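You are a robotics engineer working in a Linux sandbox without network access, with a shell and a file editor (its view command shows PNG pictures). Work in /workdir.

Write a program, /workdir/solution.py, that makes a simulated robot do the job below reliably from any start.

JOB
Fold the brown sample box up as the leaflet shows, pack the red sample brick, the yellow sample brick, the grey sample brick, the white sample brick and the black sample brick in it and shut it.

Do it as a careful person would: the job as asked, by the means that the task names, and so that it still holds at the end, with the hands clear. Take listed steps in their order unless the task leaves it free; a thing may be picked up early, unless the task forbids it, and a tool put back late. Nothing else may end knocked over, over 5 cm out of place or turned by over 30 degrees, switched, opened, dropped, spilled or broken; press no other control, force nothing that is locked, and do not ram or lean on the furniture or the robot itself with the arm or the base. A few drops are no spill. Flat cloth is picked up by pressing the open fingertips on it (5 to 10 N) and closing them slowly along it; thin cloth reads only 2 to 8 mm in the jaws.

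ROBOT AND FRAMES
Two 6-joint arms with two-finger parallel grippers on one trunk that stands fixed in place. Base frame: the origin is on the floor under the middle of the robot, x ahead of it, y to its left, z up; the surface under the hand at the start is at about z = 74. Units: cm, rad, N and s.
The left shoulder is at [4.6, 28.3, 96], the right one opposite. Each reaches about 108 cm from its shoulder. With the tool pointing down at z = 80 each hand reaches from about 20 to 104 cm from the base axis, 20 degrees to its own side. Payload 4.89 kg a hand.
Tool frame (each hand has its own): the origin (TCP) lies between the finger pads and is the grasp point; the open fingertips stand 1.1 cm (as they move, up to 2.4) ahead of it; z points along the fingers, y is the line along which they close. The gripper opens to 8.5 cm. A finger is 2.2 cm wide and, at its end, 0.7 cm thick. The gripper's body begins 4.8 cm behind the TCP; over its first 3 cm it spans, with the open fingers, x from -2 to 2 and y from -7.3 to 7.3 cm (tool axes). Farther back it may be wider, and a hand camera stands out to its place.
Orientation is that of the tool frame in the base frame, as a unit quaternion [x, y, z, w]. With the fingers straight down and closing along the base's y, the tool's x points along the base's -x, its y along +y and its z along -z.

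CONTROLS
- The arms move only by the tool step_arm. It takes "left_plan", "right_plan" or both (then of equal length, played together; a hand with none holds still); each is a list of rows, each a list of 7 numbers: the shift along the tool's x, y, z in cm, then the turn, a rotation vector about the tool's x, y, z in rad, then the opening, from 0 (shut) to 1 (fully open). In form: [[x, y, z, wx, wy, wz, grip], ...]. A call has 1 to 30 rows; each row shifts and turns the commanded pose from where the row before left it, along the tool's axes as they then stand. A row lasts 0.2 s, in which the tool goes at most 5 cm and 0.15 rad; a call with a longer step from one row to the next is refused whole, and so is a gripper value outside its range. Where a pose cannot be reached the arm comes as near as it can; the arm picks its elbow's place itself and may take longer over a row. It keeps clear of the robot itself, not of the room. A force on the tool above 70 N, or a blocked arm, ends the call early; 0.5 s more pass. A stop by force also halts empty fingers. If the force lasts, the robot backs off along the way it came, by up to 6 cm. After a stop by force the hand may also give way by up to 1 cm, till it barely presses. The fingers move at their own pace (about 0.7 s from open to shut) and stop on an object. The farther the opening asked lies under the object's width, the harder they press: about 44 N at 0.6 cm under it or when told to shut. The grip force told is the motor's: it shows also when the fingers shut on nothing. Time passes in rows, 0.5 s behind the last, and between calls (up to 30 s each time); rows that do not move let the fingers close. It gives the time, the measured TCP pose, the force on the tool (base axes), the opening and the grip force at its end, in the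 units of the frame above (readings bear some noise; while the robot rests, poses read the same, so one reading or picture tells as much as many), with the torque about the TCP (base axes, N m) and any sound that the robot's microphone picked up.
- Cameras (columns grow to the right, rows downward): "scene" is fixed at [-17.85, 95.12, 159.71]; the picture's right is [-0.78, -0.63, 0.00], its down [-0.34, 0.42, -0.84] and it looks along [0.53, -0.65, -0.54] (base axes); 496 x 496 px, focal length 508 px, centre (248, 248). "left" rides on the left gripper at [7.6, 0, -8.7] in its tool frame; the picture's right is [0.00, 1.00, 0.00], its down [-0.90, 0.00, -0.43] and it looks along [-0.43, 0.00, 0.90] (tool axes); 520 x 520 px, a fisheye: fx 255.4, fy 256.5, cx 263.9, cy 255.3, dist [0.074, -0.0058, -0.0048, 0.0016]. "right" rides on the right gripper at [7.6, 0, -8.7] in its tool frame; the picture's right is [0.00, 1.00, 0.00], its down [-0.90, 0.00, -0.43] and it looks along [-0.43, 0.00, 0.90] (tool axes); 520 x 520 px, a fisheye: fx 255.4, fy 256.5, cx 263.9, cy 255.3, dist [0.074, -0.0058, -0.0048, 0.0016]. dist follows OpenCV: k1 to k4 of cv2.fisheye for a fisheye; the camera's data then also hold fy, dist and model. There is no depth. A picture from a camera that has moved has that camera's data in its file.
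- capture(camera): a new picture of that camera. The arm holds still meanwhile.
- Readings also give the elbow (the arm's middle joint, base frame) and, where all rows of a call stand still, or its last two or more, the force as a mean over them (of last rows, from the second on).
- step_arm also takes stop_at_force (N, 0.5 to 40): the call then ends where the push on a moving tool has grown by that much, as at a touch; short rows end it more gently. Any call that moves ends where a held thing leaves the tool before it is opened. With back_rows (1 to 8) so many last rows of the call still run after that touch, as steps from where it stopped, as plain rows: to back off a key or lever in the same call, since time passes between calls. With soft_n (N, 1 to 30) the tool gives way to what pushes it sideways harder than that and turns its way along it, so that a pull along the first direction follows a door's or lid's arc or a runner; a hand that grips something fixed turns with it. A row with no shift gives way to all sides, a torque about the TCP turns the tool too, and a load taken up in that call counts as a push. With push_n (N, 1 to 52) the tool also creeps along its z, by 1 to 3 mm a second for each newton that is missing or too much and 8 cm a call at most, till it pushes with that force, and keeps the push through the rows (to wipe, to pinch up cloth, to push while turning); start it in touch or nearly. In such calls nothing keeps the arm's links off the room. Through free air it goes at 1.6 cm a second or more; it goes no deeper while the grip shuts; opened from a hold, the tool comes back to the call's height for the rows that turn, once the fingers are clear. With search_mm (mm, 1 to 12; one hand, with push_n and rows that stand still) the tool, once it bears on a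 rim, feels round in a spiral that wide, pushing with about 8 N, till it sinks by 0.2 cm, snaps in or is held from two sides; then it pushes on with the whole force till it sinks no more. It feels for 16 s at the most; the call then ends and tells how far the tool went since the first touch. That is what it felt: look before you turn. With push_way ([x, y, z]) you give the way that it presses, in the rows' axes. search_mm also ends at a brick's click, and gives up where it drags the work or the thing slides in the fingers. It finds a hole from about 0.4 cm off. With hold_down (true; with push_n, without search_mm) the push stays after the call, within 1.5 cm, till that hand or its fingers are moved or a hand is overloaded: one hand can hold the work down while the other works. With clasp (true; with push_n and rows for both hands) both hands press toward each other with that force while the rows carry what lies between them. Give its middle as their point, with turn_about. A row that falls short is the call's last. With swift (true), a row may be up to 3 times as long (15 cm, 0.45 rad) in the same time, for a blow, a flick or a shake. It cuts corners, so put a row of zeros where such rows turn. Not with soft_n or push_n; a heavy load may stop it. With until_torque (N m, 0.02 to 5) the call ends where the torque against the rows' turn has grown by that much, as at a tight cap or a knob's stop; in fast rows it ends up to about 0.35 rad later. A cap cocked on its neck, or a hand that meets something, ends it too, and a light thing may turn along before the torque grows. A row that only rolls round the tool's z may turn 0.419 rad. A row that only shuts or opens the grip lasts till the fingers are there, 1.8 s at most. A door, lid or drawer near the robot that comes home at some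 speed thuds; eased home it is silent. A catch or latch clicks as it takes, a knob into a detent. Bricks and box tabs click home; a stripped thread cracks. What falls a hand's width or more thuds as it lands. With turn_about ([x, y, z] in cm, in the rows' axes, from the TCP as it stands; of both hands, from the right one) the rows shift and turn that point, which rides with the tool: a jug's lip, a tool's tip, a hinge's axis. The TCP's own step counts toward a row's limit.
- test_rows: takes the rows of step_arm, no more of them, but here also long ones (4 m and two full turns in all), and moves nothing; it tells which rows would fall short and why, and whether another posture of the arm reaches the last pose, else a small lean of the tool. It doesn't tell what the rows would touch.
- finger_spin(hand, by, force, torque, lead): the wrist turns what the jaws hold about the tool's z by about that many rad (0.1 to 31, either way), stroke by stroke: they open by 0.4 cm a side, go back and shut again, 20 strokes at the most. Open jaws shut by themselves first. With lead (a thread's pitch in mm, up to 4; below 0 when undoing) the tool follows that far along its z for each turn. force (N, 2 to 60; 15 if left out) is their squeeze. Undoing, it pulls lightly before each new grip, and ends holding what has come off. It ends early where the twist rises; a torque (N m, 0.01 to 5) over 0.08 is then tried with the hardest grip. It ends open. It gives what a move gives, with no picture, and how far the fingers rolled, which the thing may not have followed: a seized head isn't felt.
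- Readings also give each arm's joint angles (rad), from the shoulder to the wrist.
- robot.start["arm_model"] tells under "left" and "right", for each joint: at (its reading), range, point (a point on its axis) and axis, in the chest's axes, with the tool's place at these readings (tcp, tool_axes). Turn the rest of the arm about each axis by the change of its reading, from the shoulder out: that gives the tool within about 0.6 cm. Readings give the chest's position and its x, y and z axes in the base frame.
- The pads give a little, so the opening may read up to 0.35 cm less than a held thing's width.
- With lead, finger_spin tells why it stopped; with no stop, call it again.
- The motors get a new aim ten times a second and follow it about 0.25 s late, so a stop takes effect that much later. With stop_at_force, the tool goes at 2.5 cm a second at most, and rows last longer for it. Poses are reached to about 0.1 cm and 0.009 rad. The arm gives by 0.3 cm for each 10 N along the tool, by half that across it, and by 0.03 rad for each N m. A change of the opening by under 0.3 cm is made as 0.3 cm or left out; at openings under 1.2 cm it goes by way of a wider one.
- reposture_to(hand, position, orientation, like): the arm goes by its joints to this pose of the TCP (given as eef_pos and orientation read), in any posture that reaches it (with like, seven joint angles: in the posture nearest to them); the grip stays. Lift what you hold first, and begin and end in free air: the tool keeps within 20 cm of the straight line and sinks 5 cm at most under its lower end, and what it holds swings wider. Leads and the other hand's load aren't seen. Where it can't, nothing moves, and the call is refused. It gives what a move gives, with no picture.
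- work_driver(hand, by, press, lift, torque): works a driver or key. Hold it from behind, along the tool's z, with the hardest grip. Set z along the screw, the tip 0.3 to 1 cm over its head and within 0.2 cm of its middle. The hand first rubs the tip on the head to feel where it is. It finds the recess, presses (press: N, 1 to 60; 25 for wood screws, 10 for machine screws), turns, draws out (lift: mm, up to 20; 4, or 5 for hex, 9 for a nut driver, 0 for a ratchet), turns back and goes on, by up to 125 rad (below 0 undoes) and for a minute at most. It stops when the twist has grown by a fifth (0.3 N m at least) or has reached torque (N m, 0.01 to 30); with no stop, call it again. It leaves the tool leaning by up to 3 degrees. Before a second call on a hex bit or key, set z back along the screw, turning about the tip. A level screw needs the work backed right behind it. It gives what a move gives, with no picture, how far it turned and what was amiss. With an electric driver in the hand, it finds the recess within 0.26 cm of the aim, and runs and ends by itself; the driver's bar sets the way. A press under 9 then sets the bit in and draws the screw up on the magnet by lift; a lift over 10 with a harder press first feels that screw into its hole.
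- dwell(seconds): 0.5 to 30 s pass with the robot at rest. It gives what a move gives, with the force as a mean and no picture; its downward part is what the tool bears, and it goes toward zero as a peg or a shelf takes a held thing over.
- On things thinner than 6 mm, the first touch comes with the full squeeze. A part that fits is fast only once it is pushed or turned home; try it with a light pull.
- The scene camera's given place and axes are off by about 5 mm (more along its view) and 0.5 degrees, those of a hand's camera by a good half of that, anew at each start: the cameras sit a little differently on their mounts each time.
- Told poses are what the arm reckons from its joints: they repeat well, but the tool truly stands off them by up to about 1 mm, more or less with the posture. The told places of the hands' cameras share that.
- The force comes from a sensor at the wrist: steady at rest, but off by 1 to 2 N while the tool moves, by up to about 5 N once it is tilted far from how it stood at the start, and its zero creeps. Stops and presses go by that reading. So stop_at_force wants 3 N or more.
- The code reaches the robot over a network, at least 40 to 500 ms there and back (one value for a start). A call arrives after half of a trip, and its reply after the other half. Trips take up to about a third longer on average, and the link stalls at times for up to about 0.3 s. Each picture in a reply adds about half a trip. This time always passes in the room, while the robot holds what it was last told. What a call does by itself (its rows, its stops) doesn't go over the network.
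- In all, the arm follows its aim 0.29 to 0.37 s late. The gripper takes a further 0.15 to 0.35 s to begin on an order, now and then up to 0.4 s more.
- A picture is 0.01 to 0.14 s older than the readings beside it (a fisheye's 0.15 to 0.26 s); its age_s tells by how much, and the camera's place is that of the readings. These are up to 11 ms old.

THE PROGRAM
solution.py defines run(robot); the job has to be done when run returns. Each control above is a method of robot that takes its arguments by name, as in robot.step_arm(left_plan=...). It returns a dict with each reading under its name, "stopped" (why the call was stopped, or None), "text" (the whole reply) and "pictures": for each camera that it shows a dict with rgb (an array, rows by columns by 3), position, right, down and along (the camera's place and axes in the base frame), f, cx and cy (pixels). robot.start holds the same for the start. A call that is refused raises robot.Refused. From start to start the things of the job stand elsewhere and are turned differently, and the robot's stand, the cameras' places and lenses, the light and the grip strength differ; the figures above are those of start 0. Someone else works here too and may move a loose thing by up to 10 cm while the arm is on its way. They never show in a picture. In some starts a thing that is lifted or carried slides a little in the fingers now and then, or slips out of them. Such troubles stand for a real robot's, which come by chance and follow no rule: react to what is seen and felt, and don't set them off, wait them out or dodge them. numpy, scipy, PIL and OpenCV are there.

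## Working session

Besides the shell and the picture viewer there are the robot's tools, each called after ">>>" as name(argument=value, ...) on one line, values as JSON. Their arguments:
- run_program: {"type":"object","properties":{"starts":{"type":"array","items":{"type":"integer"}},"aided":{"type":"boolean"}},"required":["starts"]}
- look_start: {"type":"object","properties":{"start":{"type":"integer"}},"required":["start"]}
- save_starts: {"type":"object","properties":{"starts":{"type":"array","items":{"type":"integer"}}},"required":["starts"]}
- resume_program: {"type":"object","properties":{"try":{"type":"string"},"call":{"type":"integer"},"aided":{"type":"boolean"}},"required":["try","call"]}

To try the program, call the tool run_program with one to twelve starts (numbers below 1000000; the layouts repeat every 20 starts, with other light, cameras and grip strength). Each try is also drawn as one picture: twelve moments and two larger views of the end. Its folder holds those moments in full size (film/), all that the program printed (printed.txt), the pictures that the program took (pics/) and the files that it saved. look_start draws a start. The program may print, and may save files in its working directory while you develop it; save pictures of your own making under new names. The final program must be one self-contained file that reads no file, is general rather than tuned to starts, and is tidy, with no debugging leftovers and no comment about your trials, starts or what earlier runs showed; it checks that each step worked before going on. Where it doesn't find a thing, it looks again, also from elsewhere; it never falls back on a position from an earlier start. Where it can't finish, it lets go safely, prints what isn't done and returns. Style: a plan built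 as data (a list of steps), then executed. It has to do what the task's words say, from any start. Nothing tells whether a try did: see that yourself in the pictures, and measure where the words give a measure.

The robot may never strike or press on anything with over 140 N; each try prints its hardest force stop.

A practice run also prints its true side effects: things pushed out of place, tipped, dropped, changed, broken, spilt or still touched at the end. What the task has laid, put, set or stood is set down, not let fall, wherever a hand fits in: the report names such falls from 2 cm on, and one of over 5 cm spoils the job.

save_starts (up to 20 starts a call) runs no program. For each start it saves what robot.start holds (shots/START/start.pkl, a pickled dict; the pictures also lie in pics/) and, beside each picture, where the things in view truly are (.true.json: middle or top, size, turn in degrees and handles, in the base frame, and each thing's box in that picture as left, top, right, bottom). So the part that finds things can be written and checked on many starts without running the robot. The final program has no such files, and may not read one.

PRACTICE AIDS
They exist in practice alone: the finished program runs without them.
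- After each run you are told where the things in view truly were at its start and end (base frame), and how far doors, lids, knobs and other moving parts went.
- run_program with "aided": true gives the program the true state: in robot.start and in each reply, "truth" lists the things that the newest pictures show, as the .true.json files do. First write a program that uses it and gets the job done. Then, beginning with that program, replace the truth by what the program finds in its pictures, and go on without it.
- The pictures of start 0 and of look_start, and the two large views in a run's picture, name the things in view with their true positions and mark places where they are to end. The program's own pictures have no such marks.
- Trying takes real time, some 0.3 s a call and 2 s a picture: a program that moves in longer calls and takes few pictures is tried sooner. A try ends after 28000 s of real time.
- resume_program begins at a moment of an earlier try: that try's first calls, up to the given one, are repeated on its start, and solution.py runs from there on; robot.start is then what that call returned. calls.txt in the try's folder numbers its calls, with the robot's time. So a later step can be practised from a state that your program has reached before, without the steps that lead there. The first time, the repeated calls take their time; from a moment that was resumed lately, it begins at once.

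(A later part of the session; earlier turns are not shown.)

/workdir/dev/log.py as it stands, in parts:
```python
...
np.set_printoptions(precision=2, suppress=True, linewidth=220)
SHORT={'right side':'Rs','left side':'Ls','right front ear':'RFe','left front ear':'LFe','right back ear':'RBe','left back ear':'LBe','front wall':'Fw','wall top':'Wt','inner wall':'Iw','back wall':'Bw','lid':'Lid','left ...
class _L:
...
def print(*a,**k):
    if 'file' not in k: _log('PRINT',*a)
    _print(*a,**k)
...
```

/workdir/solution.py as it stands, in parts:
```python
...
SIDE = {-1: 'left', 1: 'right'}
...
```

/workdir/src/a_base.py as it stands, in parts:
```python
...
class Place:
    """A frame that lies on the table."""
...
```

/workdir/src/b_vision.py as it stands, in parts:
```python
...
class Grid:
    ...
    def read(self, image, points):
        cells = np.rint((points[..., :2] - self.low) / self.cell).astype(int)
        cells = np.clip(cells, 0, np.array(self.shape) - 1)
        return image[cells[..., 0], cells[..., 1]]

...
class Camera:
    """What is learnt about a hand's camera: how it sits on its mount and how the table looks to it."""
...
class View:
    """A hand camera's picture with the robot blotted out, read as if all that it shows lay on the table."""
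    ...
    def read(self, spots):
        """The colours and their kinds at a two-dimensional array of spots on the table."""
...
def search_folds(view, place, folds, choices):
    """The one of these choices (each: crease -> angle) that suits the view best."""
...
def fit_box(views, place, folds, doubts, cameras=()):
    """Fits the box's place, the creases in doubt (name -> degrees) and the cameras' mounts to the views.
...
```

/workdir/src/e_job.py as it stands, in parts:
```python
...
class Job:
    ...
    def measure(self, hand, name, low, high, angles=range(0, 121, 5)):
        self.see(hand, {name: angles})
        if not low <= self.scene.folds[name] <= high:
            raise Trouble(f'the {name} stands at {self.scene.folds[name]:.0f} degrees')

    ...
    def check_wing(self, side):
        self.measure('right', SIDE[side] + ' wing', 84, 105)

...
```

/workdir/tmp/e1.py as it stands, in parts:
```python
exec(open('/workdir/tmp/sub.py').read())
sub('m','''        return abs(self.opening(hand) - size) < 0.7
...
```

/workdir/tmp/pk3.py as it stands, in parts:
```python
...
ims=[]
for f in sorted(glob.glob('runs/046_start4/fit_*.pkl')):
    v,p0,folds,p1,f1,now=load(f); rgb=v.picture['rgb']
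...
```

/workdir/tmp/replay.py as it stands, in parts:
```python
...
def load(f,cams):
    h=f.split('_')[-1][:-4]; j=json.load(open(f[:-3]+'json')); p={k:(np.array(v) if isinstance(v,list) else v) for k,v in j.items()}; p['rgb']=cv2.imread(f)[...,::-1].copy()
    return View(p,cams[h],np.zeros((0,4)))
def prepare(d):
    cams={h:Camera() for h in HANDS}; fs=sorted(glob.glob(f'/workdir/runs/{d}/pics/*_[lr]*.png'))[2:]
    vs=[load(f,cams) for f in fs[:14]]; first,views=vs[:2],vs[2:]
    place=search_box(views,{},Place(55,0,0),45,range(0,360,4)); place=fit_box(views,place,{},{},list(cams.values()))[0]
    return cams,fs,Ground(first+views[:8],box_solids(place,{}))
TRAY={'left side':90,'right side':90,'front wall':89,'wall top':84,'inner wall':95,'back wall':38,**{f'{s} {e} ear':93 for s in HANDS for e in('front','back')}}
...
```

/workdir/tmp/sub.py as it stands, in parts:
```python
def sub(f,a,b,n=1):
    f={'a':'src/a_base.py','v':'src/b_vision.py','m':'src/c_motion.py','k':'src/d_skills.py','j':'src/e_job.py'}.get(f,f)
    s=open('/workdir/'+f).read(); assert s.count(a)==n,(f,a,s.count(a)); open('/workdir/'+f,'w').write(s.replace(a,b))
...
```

```bash
cd /workdir && cat src/a_base.py src/b_vision.py
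```

```text
"""Fold the sample box up, pack the five sample bricks in it and shut it.

Lengths are in cm, angles in degrees. The box has a frame of its own: the origin lies on the table
under the middle of its floor, U points to its right side wall and V to its lid. PLAN, at the end of
this file, lists the steps; run() executes them and checks each one.
"""
import contextlib
import copy
import functools
import itertools
import re
from collections import namedtuple

import cv2
import numpy as np
from scipy.optimize import least_squares
from scipy.spatial import cKDTree
from scipy.spatial.distance import cdist
from scipy.spatial.transform import Rotation

TABLE = 74.0
CARD = 0.25
U, V, Z = np.eye(3)
HANDS = ('left', 'right')
OTHER = {'left': 'right', 'right': 'left'}
SIDE = {-1: 'left', 1: 'right'}


class Trouble(Exception):
    """Something is not as the step needs it."""


# ---------------------------------------------------------------------------------- geometry

def vec(*values):
    return np.array(values, float)


def unit(v):
    return v / np.linalg.norm(v)


def cross(a, b):
    return vec(a[1] * b[2] - a[2] * b[1], a[2] * b[0] - a[0] * b[2], a[0] * b[1] - a[1] * b[0])


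def sin(degrees):
    return np.sin(np.radians(degrees))


def cos(degrees):
    return np.cos(np.radians(degrees))


def wrap(degrees):
    return (degrees + 180) % 360 - 180


def turn(axis, degrees):
    """The rotation matrix about a unit axis."""
    k = np.array([[0, -axis[2], axis[1]], [axis[2], 0, -axis[0]], [-axis[1], axis[0], 0]])
    return np.eye(3) + sin(degrees) * k + (1 - cos(degrees)) * k @ k


def frame(z, y):
    """The tool's axes with the fingers pointing along z and closing along y."""
    return np.column_stack([cross(y, z), y, z])


class Place:
    """A frame that lies on the table."""

    def __init__(self, x, y, yaw):
        self.x, self.y, self.yaw = float(x), float(y), float(wrap(yaw))
        self.origin, self.axes = vec(x, y, TABLE), turn(Z, yaw)

    def to_base(self, points):
        return self.origin + points @ self.axes.T

    def from_base(self, points):
        return (points - self.origin) @ self.axes

    def locate(self, place):
        """Where a place that is given in this frame lies in the base frame."""
        return Place(*self.to_base(vec(place.x, place.y, 0))[:2], self.yaw + place.yaw)

    def distance(self, other):
        return np.hypot(self.x - other.x, self.y - other.y)

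    def near(self, other, cm, degrees):
        return self.distance(other) < cm and abs(wrap(self.yaw - other.yaw)) < degrees


ROOM = Place(0, 0, 0)


# ------------------------------------------------------------------------ the box and the bricks

def cut_pattern():
    """The blank's panels: name -> (parent, a point on the crease, outward direction, corners)."""
    def strip(v0, half0, v1, half1):
        return [(-half0, v0), (half0, v0), (half1, v1), (-half1, v1)]

    panels = {
        'floor': (None, (0, 0), U, strip(-7.4, 9.65, 7.4, 9.65)),
        'front wall': ('floor', (0, -7.4), -V, strip(-7.4, 9.78, -12.15, 9.78)),
        'wall top': ('front wall', (0, -12.15), -V, strip(-12.15, 9.35, -12.8, 9.35)),
        'inner wall': ('wall top', (0, -12.8), -V, strip(-12.8, 9.35, -17.33, 9.1)),
        'back wall': ('floor', (0, 7.4), V, strip(7.4, 9.65, 12.15, 9.65)),
        'lid': ('back wall', (0, 12.15), V, strip(12.15, 9.22, 25.85, 9.22)),
        'flap': ('lid', (0, 25.85), V, strip(25.85, 8.65, 29.6, 7.5)),
    }
    halves = {
        'side': ('floor', (9.65, 0), (1, 0), [(9.65, -7.2), (14.25, -7.2), (14.25, 7.2), (9.65, 7.2)]),
        'front ear': ('{} side', (0, -7.2), (0, -1),
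                      [(9.95, -7.2), (14.1, -7.2), (14.1, -11.05), (13.1, -13.05), (9.95, -13.05)]),
        'back ear': ('{} side', (0, 7.2), (0, 1),
                     [(9.95, 7.2), (14.1, 7.2), (14.1, 10.5), (13.1, 12.5), (9.95, 12.5)]),
        'tab': ('inner wall', (0, -17.33), (0, -1), [(3.6, -17.33), (7.1, -17.33), (7.1, -17.67), (3.6, -17.67)]),
        'wing': ('lid', (9.22, 0), (1, 0),
                 [(9.22, 12.7), (9.95, 12.85), (10.8, 13.45), (11.7, 14.7), (13, 17), (13, 23.65), (9.22, 25.1)]),
    }
    for side, name in SIDE.items():
        for part, (parent, (u, v), (du, dv), corners) in halves.items():
            panels[f'{name} {part}'] = (parent.format(name), (side * u, v), vec(side * du, dv, 0),
                                        [(side * a, b) for a, b in corners])
    return {name: (parent, vec(*crease, CARD / 2), cross(outward, Z),
                   np.array([(u, v, z) for z in (0, CARD) for u, v in corners]))
            for name, (parent, crease, outward, corners) in panels.items()}


PANELS = cut_pattern()


def box_solids(place, folds):
    """The corners of each panel in the base frame, with the creases at these angles."""
    frames, solids = {None: (place.axes, place.origin)}, []
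    for name, (parent, crease, axis, corners) in PANELS.items():
        axes, origin = frames[parent]
        if folds.get(name):
            folded = axes @ turn(axis, folds[name])
            axes, origin = folded, origin + (axes - folded) @ crease
        frames[name] = axes, origin
        solids.append(origin + corners @ axes.T)
    return solids


def surface(solids, density=1):
    """Points spread over convex solids, for telling how near the hands come."""
    points = [np.zeros((0, 3))]
    for corners in solids:
        rim = np.linspace(corners, np.roll(corners, 1, axis=0), 9 * density).reshape(-1, 3)
        points.append(np.linspace(rim, corners.mean(0), 3 * density, endpoint=False).reshape(-1, 3))
    return np.vstack(points)


BRICKS = ('red', 'yellow', 'grey', 'white', 'black')
BRICK_LENGTH = 6.4
BRICK_SECTIONS = ((3.0, 1.9), (1.9, 3.0))


class Brick(namedtuple('Brick', 'place width height')):
    """A brick that lies on a face or on a long side; its length runs along its place's U."""

    def corners(self):
        signs = np.array([(u, v, z) for z in (0, 1) for u, v in ((-1, -1), (1, -1), (1, 1), (-1, 1))])
        return self.place.to_base(signs * (BRICK_LENGTH / 2, self.width / 2, self.height))


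# ------------------------------------------------------------------------------------ seeing

# Hues are log(red / green) and log(blue / green), less those of the table as the same camera sees it.
GREEN, BROWN, PLAIN, YELLOW, RED, UNSEEN = range(6)
NO_COLOUR = (9, 9, 9)
HUES = np.array([(0, 0), (0.35, -0.12), (0.53, -0.38), (0.2, 0.13), (0.39, -0.56), (0.88, -0.14)])
HUE_KINDS = np.array([GREEN, BROWN, BROWN, PLAIN, YELLOW, RED])
BRICK_KINDS = dict(zip(BRICKS, (RED, YELLOW, PLAIN, PLAIN, PLAIN)))


class Grid:
    """Square cells on the table; rows run along the base's x, columns along its y."""

    def __init__(self, middle, half, cell):
        self.low, self.cell = np.asarray(middle[:2], float) - half, cell
        self.shape = tuple(int(2 * h / cell) + 1 for h in np.broadcast_to(half, 2))

    def points(self):
        return self.low + self.cell * np.dstack(np.indices(self.shape))

    def read(self, image, points):
        cells = np.rint((points[..., :2] - self.low) / self.cell).astype(int)
        cells = np.clip(cells, 0, np.array(self.shape) - 1)
        return image[cells[..., 0], cells[..., 1]]

    def draw(self, solids):
        """The cells that the solids cover."""
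        image = np.zeros(self.shape, np.uint8)
        for corners in solids:
            cells = np.rint((corners[:, :2] - self.low)[:, ::-1] / self.cell * 16).astype(np.int32)
            cv2.fillConvexPoly(image, cv2.convexHull(cells), 1, shift=4)
        return image

    def disc(self, radius):
        return cv2.getStructuringElement(cv2.MORPH_ELLIPSE, (2 * round(radius / self.cell) + 1,) * 2)

    def distance_to(self, mask):
        return cv2.distanceTransform((mask == 0).astype(np.uint8), cv2.DIST_L2, 5) * self.cell


class Camera:
    """What is learnt about a hand's camera: how it sits on its mount and how the table looks to it."""

    def __init__(self):
        self.mount = np.zeros(6)
        self.table = None


class View:
    """A hand camera's picture with the robot blotted out, read as if all that it shows lay on the table."""

    def __init__(self, picture, camera, robot_spheres):
        self.picture, self.camera = picture, camera
        logs = np.log(cv2.GaussianBlur(picture['rgb'].astype(np.float32), (0, 0), 0.8) + 4)
        colours = np.dstack([logs[..., 0] - logs[..., 1], logs[..., 2] - logs[..., 1], logs.mean(2)])
        if camera.table is None:
            rows, columns = colours.shape[:2]
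            clear = colours[rows // 16:rows // 2, columns // 5:-columns // 5].reshape(-1, 3)
            table = np.median(clear[clear[:, 0] <= np.percentile(clear[:, 0], 6)], axis=0)
            camera.table = np.median(clear[np.linalg.norm(clear[:, :2] - table[:2], axis=1) < 0.1], axis=0)
        self.colours = colours - camera.table
        eye, axes = self.pose()
        rays = (robot_spheres[:, :3] - eye) @ axes
        sizes = (robot_spheres[:, 3] + 0.4) / np.linalg.norm(rays, axis=1)
        for column, row, angle, size in zip(*self.pixels(rays), sizes):
            if size < 0.5 and angle < 1.5:
                cv2.circle(self.colours, (int(column), int(row)), int(1.25 * picture['f'] * size), NO_COLOUR, -1)

    def pose(self):
        axes = np.column_stack([self.picture[name] for name in ('right', 'down', 'along')])
        return (self.picture['position'] + axes @ self.camera.mount[:3],
                axes @ Rotation.from_rotvec(self.camera.mount[3:], degrees=True).as_matrix())

    def cast(self, points):
        """Where on the table these points seem to lie."""
        eye = self.pose()[0]
        return eye[:2] + (points[:, :2] - eye[:2]) * (eye[2] - TABLE) / np.maximum(eye[2] - points[:, 2:], 1)

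    def rays(self, spots):
        eye, axes = self.pose()
        return (np.insert(spots, 2, TABLE, axis=-1) - eye) @ axes

    def spots(self, rays):
        eye, axes = self.pose()
        return self.cast(eye + rays @ axes.T)

    def pixels(self, rays):
        """The columns and rows of rays in the camera's axes, and their angles in radians off its axis."""
        lens, across = self.picture, np.hypot(rays[..., 0], rays[..., 1]) + 1e-9
        angle = np.arctan2(across, rays[..., 2])
        scale = angle * np.polyval([*lens['dist'][::-1], 1], angle ** 2) / across
        return lens['cx'] + lens['f'] * scale * rays[..., 0], lens['cy'] + lens['fy'] * scale * rays[..., 1], angle

    def read(self, spots):
        """The colours and their kinds at a two-dimensional array of spots on the table."""
        column, row, angle = np.float32(self.pixels(self.rays(spots)))
        colours = cv2.remap(self.colours, column, row, cv2.INTER_LINEAR, borderValue=NO_COLOUR)
        off_hue = np.linalg.norm(colours[..., None, :2] - HUES, axis=-1)
        kinds = HUE_KINDS[off_hue.argmin(-1)]
        overexposed = (colours + self.camera.table) @ np.float32([2 / 3, -1 / 3, 1]) > np.log(250)
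        kinds[overexposed & (kinds == BROWN) & (colours[..., 1] < -0.21)] = YELLOW
        kinds[(kinds == GREEN) & (off_hue[..., GREEN] > 0.13)] = UNSEEN
        kinds[np.isin(kinds, (GREEN, BROWN)) & (colours[..., 2] < -1.5)] = UNSEEN
        kinds[(off_hue.min(-1) > 0.35) | (angle > 1.02)] = UNSEEN
        return colours, kinds

    def card_map(self, grid):
        """1 where there is card, -1 where there is bare table, else 0."""
        kinds = self.read(grid.points())[1]
        return (kinds == BROWN).astype(np.float32) - (kinds == GREEN)

    def outline(self, solids, reach):
        """Finds the card's edges against the table within reach of the solids' outline."""
        shadows = [self.cast(corners) for corners in solids]
        corners, first, weights, normals = np.vstack(shadows), 0, [], []
        for shadow in shadows:
            hull = first + cv2.convexHull(shadow.astype(np.float32), returnPoints=False).ravel()
            for a, b in zip(hull, np.roll(hull, -1)):
                along = corners[b] - corners[a]
                length = np.linalg.norm(along)
                for part in np.arange(0.4, length - 0.3, 0.5):
                    weights.append((a, b, part / length))
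                    normals.append(vec(along[1], -along[0]) / length)
            first += len(shadow)
        weights, normals = np.array(weights), np.array(normals)
        spots = between(corners, weights)
        grid = Grid(corners.mean(0), np.ptp(corners, axis=0) + 2, 0.1)
        covered = grid.draw(shadows)
        outer = (grid.read(covered, spots + 0.25 * normals) | grid.read(covered, spots + 0.7 * normals)) == 0
        weights, normals, spots = weights[outer], normals[outer], spots[outer]

        offsets = np.arange(-reach - 0.4, reach + 0.41, 0.04)
        colours, kinds = self.read(spots[:, None] + offsets[:, None] * normals[:, None])
        brown = colours[..., 0] - colours[..., 1]
        fall = cv2.filter2D(brown, -1, np.float32([[1] * 6 + [0] + [-1] * 6]) / 6)[:, 10:-10]
        fall[(kinds[:, :-20] != BROWN) | (kinds[:, 20:] != GREEN)] = 0
        found = fall.max(1) > 0.12
        sharp = np.maximum(fall - 0.8 * fall.max(1, keepdims=True), 0)[found]
        edges = spots[found] + normals[found] * (sharp @ offsets[10:-10] / sharp.sum(1))[:, None]
        return weights[found], normals[found], self.rays(edges)


def between(corners, weights):
    a, b, part = weights[:, 0].astype(int), weights[:, 1].astype(int), weights[:, 2:]
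    return corners[a] * (1 - part) + corners[b] * part


def search_box(views, folds, guess, radius, yaws):
    """The place within a radius of the guess where the box's outline suits the views best."""
    grid, best = Grid(guess.origin, radius + 40, 0.5), (-np.inf, guess)
    patch = Grid(guess.origin, 40, 0.5)
    seen = np.clip(sum(view.card_map(grid) for view in views), -1, 1)
    for yaw in yaws:
        shape = patch.draw([views[0].cast(s) for s in box_solids(Place(guess.x, guess.y, yaw), folds)])
        template = 2 * shape.astype(np.float32) - cv2.dilate(shape, patch.disc(2.5))
        scores = cv2.matchTemplate(seen, template, cv2.TM_CCORR)
        row, column = np.unravel_index(scores.argmax(), scores.shape)
        if scores.max() > best[0]:
            best = scores.max(), Place(guess.x - radius + 0.5 * row, guess.y - radius + 0.5 * column, yaw)
    return best[1]


def search_folds(view, place, folds, choices):
    """The one of these choices (each: crease -> angle) that suits the view best."""
    def score(choice):
        shape = grid.draw([view.cast(corners) for corners in box_solids(place, {**folds, **choice})])
        return (seen * shape).sum() - 2 * sum(abs(angle - folds.get(name, 0)) for name, angle in choice.items())

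    grid = Grid(place.origin, 50, 0.2)
    seen = view.card_map(grid)
    return max(choices, key=score)


def fit_box(views, place, folds, doubts, cameras=()):
    """Fits the box's place, the creases in doubt (name -> degrees) and the cameras' mounts to the views.

    Gives the place, the folds, and how many cm of the outline agree with them.
    """
    names = list(doubts)
    start = np.concatenate([[place.x, place.y, place.yaw], [folds.get(n, 0) for n in names]]
                           + [camera.mount for camera in cameras])
    expected = np.concatenate([start[:3 + len(names)], np.zeros(6 * len(cameras))])
    spread = np.array([3, 3, 10] + [doubts[n] for n in names] + [0.3] * 6 * len(cameras))

    def unpack(values):
        for camera, mount in zip(cameras, values[3 + len(names):].reshape(-1, 6)):
            camera.mount = mount
        return Place(*values[:3]), {**folds, **dict(zip(names, map(float, values[3:])))}

    def gaps(values):
        corners = np.vstack(box_solids(*unpack(values)))
        return np.concatenate([((view.spots(rays) - between(view.cast(corners), weights)) * normals).sum(1)
                               for view, (weights, normals, rays) in zip(views, edges)])

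    values = start
    for reach in (1.6, 0.9, 0.5, 0.3):
        edges = [view.outline(box_solids(*unpack(values)), reach) for view in views]
        values = least_squares(lambda x: np.concatenate([gaps(x), 0.1 * (x - expected) / spread]), values,
                               loss='soft_l1', f_scale=reach / 4, x_scale=spread, max_nfev=12).x
    agreeing = 0.5 * np.sum(np.abs(gaps(values)) < 0.2)
    return (*unpack(values), agreeing)


def misfit(view, solids, ground):
    """The square cm of table that show within the solids' outline, and of card beside it, bar the leaflet's."""
    grid = Grid(solids[0].mean(0), 50, 0.2)
    seen, shape = view.card_map(grid), grid.draw([view.cast(corners) for corners in solids])
    within = cv2.erode(shape, grid.disc(0.4))
    beside = cv2.dilate(shape, grid.disc(5)) - cv2.dilate(shape, grid.disc(0.4))
    wrong = (within & (seen < 0)) | (beside & (seen > 0) & (ground.inside(grid.points()) > 2))
    spots = grid.points()[cv2.morphologyEx(wrong, cv2.MORPH_OPEN, grid.disc(0.4)) > 0]
    sights = np.linspace(np.insert(spots, 2, TABLE, axis=1), view.pose()[0], 25)
    return np.sum(ground.clearance(sights).min(0) > 0.5) * grid.cell ** 2


def find_bricks(view, scene):
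    """The loose bricks under the camera, on the table or in the tray: (how well it is seen, name, brick) for each."""
    eye = view.pose()[0]
    grid, found = Grid(eye, 1.1 * (eye[2] - TABLE), 0.15), []
    colours, kinds = view.read(grid.points())
    ground, box = np.isin(kinds, (GREEN, BROWN)), grid.draw([view.cast(corners) for corners in scene.solids()]) > 0
    for kind in (RED, YELLOW, PLAIN):
        names = [name for name in BRICKS if BRICK_KINDS[name] == kind]
        loose = [name for name in names if name not in scene.packed]
        packed = grid.draw([view.cast(scene.packed_corners(name)) for name in names if name not in loose])
        mask = ((kinds == kind) > cv2.dilate(packed, grid.disc(0.3))).astype(np.uint8)
        mask = cv2.morphologyEx(cv2.morphologyEx(mask, cv2.MORPH_CLOSE, grid.disc(0.2)), cv2.MORPH_OPEN, grid.disc(0.3))
        for contour in cv2.findContours(mask, cv2.RETR_LIST, cv2.CHAIN_APPROX_SIMPLE)[0]:
            if not loose or not 9 < cv2.contourArea(contour) * grid.cell ** 2 < 70:
                continue
            hull = grid.low + grid.cell * cv2.convexHull(contour)[:, 0, ::-1]
            blob = grid.draw([hull])
            ring = cv2.dilate(blob, grid.disc(1.2)) > cv2.dilate(blob, grid.disc(0.5))
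            if (ground | box)[ring].mean() < 0.75 or mask[blob > 0].mean() < 0.7:
                continue
            fit, brick = fit_brick(view, hull)
            if kind == PLAIN and not scene.in_tray(brick):
                lightness = (np.percentile(colours[blob > 0, 2], 65)
                             - np.median((colours[..., 2] - 0.23 * (kinds == BROWN))[ring & ground]))
                name = 'white' if lightness > 0.33 else 'grey' if lightness > -0.3 else 'black'
            else:
                name = loose[0]
            if name in loose and fit > (0.6 if scene.in_tray(brick) else 0.72):
                found.append((fit - np.linalg.norm(eye - brick.place.origin) / 200, name, brick))
    return found


def fit_brick(view, hull):
    """The brick whose outline overlaps the hull most, and that overlap."""
    def area_and_middle(polygon):
        m = cv2.moments(polygon)
        return m['m00'], vec(m['m10'], m['m01']) / m['m00']

    hull = hull.astype(np.float32)
    area, middle = area_and_middle(hull)

    def overlap(yaw, section):
        centre = middle
        for _ in range(3):
            brick = Brick(Place(*centre, yaw), *section)
            shadow = cv2.convexHull(view.cast(brick.corners()).astype(np.float32))
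            size, seen = area_and_middle(shadow)
            centre = centre + 0.92 * (middle - seen)
        shared = cv2.intersectConvexConvex(hull, shadow)[0]
        return shared / (area + size - shared) - 0.03 * (section != BRICK_SECTIONS[0]), brick

    _, (a, b), slant = cv2.minAreaRect(hull)
    yaw = slant if a > b else slant + 90
    return max((overlap(yaw + change, section) for section in BRICK_SECTIONS for change in range(-15, 16)),
               key=lambda result: result[0])


class Ground:
    """Where the table is, and where the leaflet may stand: wherever no bare table was seen."""

    TALL, STEEP = 27.5, 2.8

    def __init__(self, views, solids):
        self.grid = grid = Grid((60, 0), vec(60, 90), 0.5)
        if views:
            bare = np.any([view.read(grid.points())[1] == GREEN for view in views], axis=0).astype(np.uint8)
            bare = cv2.morphologyEx(bare, cv2.MORPH_OPEN, grid.disc(1.5))
            _, labels, stats, _ = cv2.connectedComponentsWithStats(bare)
            bare = (labels > 0) & (stats[labels, cv2.CC_STAT_AREA] > 800)
            table = grid.draw([grid.points()[bare]])
            ahead = cv2.erode(np.maximum.accumulate(table, axis=0), grid.disc(4))
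            hidden = (ahead > (bare | grid.draw(solids))).astype(np.uint8)
            blocked = hidden & cv2.dilate(cv2.morphologyEx(hidden, cv2.MORPH_OPEN, grid.disc(5)), grid.disc(2.5))
            blocked |= cv2.dilate(blocked, np.ones((1, 25), np.uint8)) > ahead
        else:
            table = np.zeros(grid.shape, np.uint8)
            blocked = grid.points()[..., 0] > 25
        heights = blocked * np.minimum(self.TALL, 1 + self.STEEP * grid.cell * np.cumsum(blocked, axis=0))
        spots, heights = grid.points()[::3, ::3], heights[::3, ::3]
        self.obstacles = cKDTree(np.vstack([[(0, 0, 0)]] + [np.insert(spots[heights > z], 2, TABLE + z, axis=1)
                                                             for z in np.arange(0, self.TALL, 1.5)]))
        self.to_edge = grid.distance_to(1 - table)

    def inside(self, points):
        """How far the points lie within the table's edge."""
        return self.grid.read(self.to_edge, points)

    def clearance(self, points):
        """How far the points are from all that may stand on the table, up to 20."""
        return np.minimum(self.obstacles.query(points, distance_upper_bound=20)[0] - 1, 20)
```

```bash
cd /workdir && cat > tmp/w4.py <<'EOF'
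exec(open('/workdir/tmp/replay.py').read())
def see(v,place,folds,unsure):
    choices=[dict(zip(unsure,a)) for a in itertools.product(*unsure.values())]
    doubts={n:10 if n in unsure else 4 for n in (*folds,*unsure) if n.endswith(('side','wing','back wall','lid','flap'))}
    rough=search_folds(v,place,folds,choices); place,folds,ag=fit_box([v],place,{**folds,**rough},doubts)
    folds.update(search_folds(v,place,folds,[rough,{n:folds[n] for n in rough}]))
    return list(rough.values()),{k:round(folds[k]) for k in doubts},f'({place.x:.2f},{place.y:.2f},{place.yaw:.1f})',ag
if A[0]=='8002':
    cams,fs,ground=prepare('057_start8002')
    for n in (637,677,714):
        v=load([f for f in fs if f'/{n}_' in f][0],cams); folds={**TRAY,'back wall':34,'left wing':90,'right wing':90}
        for top in (121,101,96,91):
            print(n,top,*see(v,Place(53.05,-10.95,-150),folds,{'right wing':range(0,top,5)}))
EOF
OMP_NUM_THREADS=1 python3 tmp/w4.py 8002; ls runs | grep -E '^04[89]' | tr '\n' ' '; grep -n -A3 'check_wing' runs/049_start300/log.txt | cut -c1-330 | head -20; sed -n '/^def bend_flange/,/^def shut_lid/p' src/d_skills.py
```

```text
637 121 [110] {'left side': 88, 'right side': 95, 'back wall': 45, 'left wing': 102, 'right wing': 111} (53.53,-11.34,-147.6) 85.0
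637 101 [100] {'left side': 91, 'right side': 92, 'back wall': 33, 'left wing': 90, 'right wing': 92} (53.73,-11.20,-147.3) 101.0
637 96 [95] {'left side': 91, 'right side': 92, 'back wall': 33, 'left wing': 90, 'right wing': 92} (53.74,-11.20,-147.3) 100.5
637 91 [90] {'left side': 91, 'right side': 92, 'back wall': 33, 'left wing': 90, 'right wing': 92} (53.73,-11.20,-147.3) 101.0
677 121 [105] {'left side': 92, 'right side': 91, 'back wall': 38, 'left wing': 90, 'right wing': 93} (53.46,-10.89,-148.1) 101.5
677 101 [100] {'left side': 92, 'right side': 91, 'back wall': 38, 'left wing': 90, 'right wing': 93} (53.46,-10.88,-148.1) 101.5
677 96 [95] {'left side': 92, 'right side': 91, 'back wall': 38, 'left wing': 90, 'right wing': 93} (53.46,-10.88,-148.1) 101.5
677 91 [90] {'left side': 92, 'right side': 91, 'back wall': 38, 'left wing': 90, 'right wing': 93} (53.46,-10.88,-148.1) 102.0
714 121 [100] {'left side': 92, 'right side': 91, 'back wall': 35, 'left wing': 90, 'right wing': 94} (53.27,-10.90,-148.9) 99.5
714 101 [100] {'left side': 92, 'right side': 91, 'back wall': 35, 'left wing': 90, 'right wing': 94} (53.27,-10.90,-148.9) 99.5
714 96 [95] {'left side': 92, 'right side': 91, 'back wall': 35, 'left wing': 90, 'right wing': 94} (53.27,-10.90,-148.9) 99.5
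714 91 [90] {'left side': 92, 'right side': 91, 'back wall': 35, 'left wing': 90, 'right wing': 94} (53.27,-10.90,-148.9) 99.5
048_start21 048_start22 048_start23 048_start24 048_start27 048_start31 048_start32 048_start34 048_start35 048_start37 049_start300 049_start305 049_start306 049_start308 049_start309 049_start310 049_start313 049_start316 049_start318 049_start319 def bend_flange(hands, hand, side, slant, peak):
    """Clamps a wing or the flap and turns it about its crease."""
    flange = Flange(hands.scene.folds, side, slant)
    hands.reach(hand, flange.clamped(0, 7.5, 4), heights=(22, 30), room=0)
    hands.move(hand, [flange.clamped(0, 7.5)] + [flange.clamped(0, 0)] * 4)
    hands.move(hand, [flange.clamped(a, 0) for a in np.linspace(0, peak, 17)[1:]])
    hands.move(hand, [flange.clamped(a, 0) for a in np.linspace(peak, 75, 8)[1:]])
    hands.move(hand, [flange.clamped(75, 3)] * 3 + [flange.clamped(a, 3, 6) for a in (75, 50, 25)])
    hands.scene.folds[SIDE[side] + ' wing' if side else 'flap'] = 0.65 * (peak - 20)


def crimp_wing(hands, hand, side, slant, width):
    """Squeezes a bent wing down towards the lid, so that it springs back no farther than square."""
    flange = Flange(hands.scene.folds, side, slant)
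    hands.reach(hand, shifted(flange.straddled(3.2, 2, 5), 2 * flange.back), heights=(0, 22, 30), room=0)
    hands.move(hand, [flange.straddled(out, above, 5) for out, above in (
        (3.2, 2), (1.7, 2.1), (0.7, 2.5), (0, 2.7), (-0.7, 2.8), (-1.4, 2.8))], step=1.5)
    hands.move(hand, [flange.straddled(*stage) for stage in [(-1.8, 2.9, 3.4)] * 2 + [(-2.3, 2.6, 3), (-2.8, 2.2, 2.6)]]
               + [flange.straddled(out, width - 0.2, width) for out in (-3.3, -3.8, -4.1, -4.1, -4.1)], step=1.5)
    hands.wait(6)
    clear = flange.straddled(3.5, 5, 6.2)
    hands.move(hand, [flange.straddled(-4.1, above, 6.2) for above in (4, 4, 5, 5)]
               + [clear, shifted(clear, 3 * flange.back)], step=1.5)
    hands.scene.folds[SIDE[side] + ' wing'] = 90


def shut_lid(hands, hand, helper):
```

```bash
cd /workdir && cat > tmp/w5.py <<'EOF'
exec(open('/workdir/tmp/w4.py').read().split("if A[0]")[0])
import pickle
for d in sorted(glob.glob('/workdir/runs/04[6-9]_start*')):
    out=[]
    for f in sorted(glob.glob(d+'/fit_*.pkl')):
        try: pic,mount,table,place,folds,doubts,res,rf,T=pickle.load(open(f,'rb'))
        except Exception as e: continue
        names=[k for k in doubts if doubts[k]==10 and 'wing' in k]
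        if not names: continue
        name=names[0]; c=Camera(); c.mount,c.table=mount,table; v=View(pic,c,pic['spheres']); folds[name]=90
        r=[see(v,Place(*place),dict(folds),{name:range(0,top,5)}) for top in (121,96)]
        t=[x.get('now') for k,x in T.items() if k.endswith(name.replace(' wing',' lid wing'))]
        out.append(f"{name[0]}: {r[0][0][0]}>{r[0][1][name]} | {r[1][0][0]}>{r[1][1][name]}"+(f' T{t[0]:.0f}' if t else ''))
    if out: print(d[-12:],' ;  '.join(out),flush=True)
EOF
OMP_NUM_THREADS=1 timeout 550 python3 tmp/w5.py x
```

```text
s/046_start0 l: 90>95 | 90>95 ;  r: 105>92 | 95>92
s/046_start1 l: 105>94 | 95>95 ;  r: 105>88 | 95>88
/046_start10 l: 100>93 | 95>93 ;  r: 105>93 | 95>94
/046_start14 l: 105>93 | 95>93 ;  r: 100>89 | 95>89
/046_start15 l: 105>91 | 95>91 ;  r: 105>91 | 95>91
s/046_start2 l: 90>94 | 90>94 ;  r: 90>91 | 90>91
s/046_start4 l: 105>91 | 95>91 ;  r: 110>90 | 95>90
/047_start13 l: 105>90 | 95>90 T89 ;  r: 105>92 | 95>92
/047_start16 l: 105>93 | 95>93 T91 ;  r: 105>89 | 95>89
/047_start18 l: 105>93 | 95>93 T92 ;  r: 105>92 | 95>92
/047_start19 l: 95>92 | 95>92 T90 ;  r: 95>92 | 95>92
s/047_start5 l: 105>92 | 95>92 T90 ;  r: 105>90 | 95>90
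s/047_start6 l: 105>92 | 95>92 T90 ;  r: 85>92 | 85>92
s/047_start8 l: 100>89 | 95>89 T88 ;  r: 105>93 | 95>93
s/047_start9 l: 105>92 | 95>92 T90 ;  r: 105>91 | 95>91
/048_start21 l: 105>91 | 95>91 ;  r: 95>92 | 95>92
/048_start22 l: 110>95 | 95>95 ;  r: 90>90 | 90>90
/048_start23 l: 105>92 | 95>92 ;  r: 105>93 | 95>93
/048_start24 l: 100>93 | 95>93 ;  r: 105>93 | 95>93
/048_start27 l: 90>93 | 90>93 ;  r: 105>87 | 95>87
/048_start31 l: 105>93 | 95>93 ;  r: 100>88 | 95>87
/048_start32 l: 110>95 | 95>95 ;  r: 100>90 | 95>90
/048_start34 l: 110>91 | 95>90 ;  r: 105>83 | 95>83 ;  r: 105>93 | 95>93
/048_start35 l: 105>93 | 95>93 ;  r: 90>90 | 90>90
/048_start37 l: 110>93 | 95>93 ;  r: 105>90 | 95>90
049_start300 l: 90>93 | 90>93 ;  r: 110>91 | 95>91
049_start305 l: 105>94 | 95>95 ;  r: 100>87 | 95>87
049_start308 l: 105>94 | 95>94 ;  r: 105>94 | 95>94
049_start309 l: 105>93 | 95>93 ;  r: 105>93 | 95>93
049_start310 l: 110>95 | 95>95 ;  r: 100>93 | 95>93
049_start313 l: 105>92 | 95>92 ;  r: 100>88 | 95>88
049_start316 l: 110>96 | 95>96 ;  r: 105>89 | 95>89
049_start318 l: 105>92 | 95>92 ;  r: 90>93 | 90>93
049_start319 l: 105>92 | 95>92 ;  r: 105>93 | 95>93
```

```bash
cd /workdir && cp solution.py tmp/solution_32of32.py && python3 - <<'EOF'
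exec(open('/workdir/tmp/sub.py').read())
p='/workdir/src/e_job.py'
s=open(p).read()
a="self.measure('right', SIDE[side] + ' wing', 84, 105)"
assert s.count(a)==1
open(p,'w').write(s.replace(a,"self.measure('right', SIDE[side] + ' wing', 84, 105, range(0, 96, 5))"))
EOF
./build.sh && diff tmp/solution_32of32.py solution.py; md5sum solution.py; mkdir -p tmp/src_058 && cp src/*.py tmp/src_058/
```

```text
1893 solution.py
1824c1824
<         self.measure('right', SIDE[side] + ' wing', 84, 105)
---
>         self.measure('right', SIDE[side] + ' wing', 84, 105, range(0, 96, 5))
f21e398f8a85af1184e57111d2a67d3b  solution.py
```

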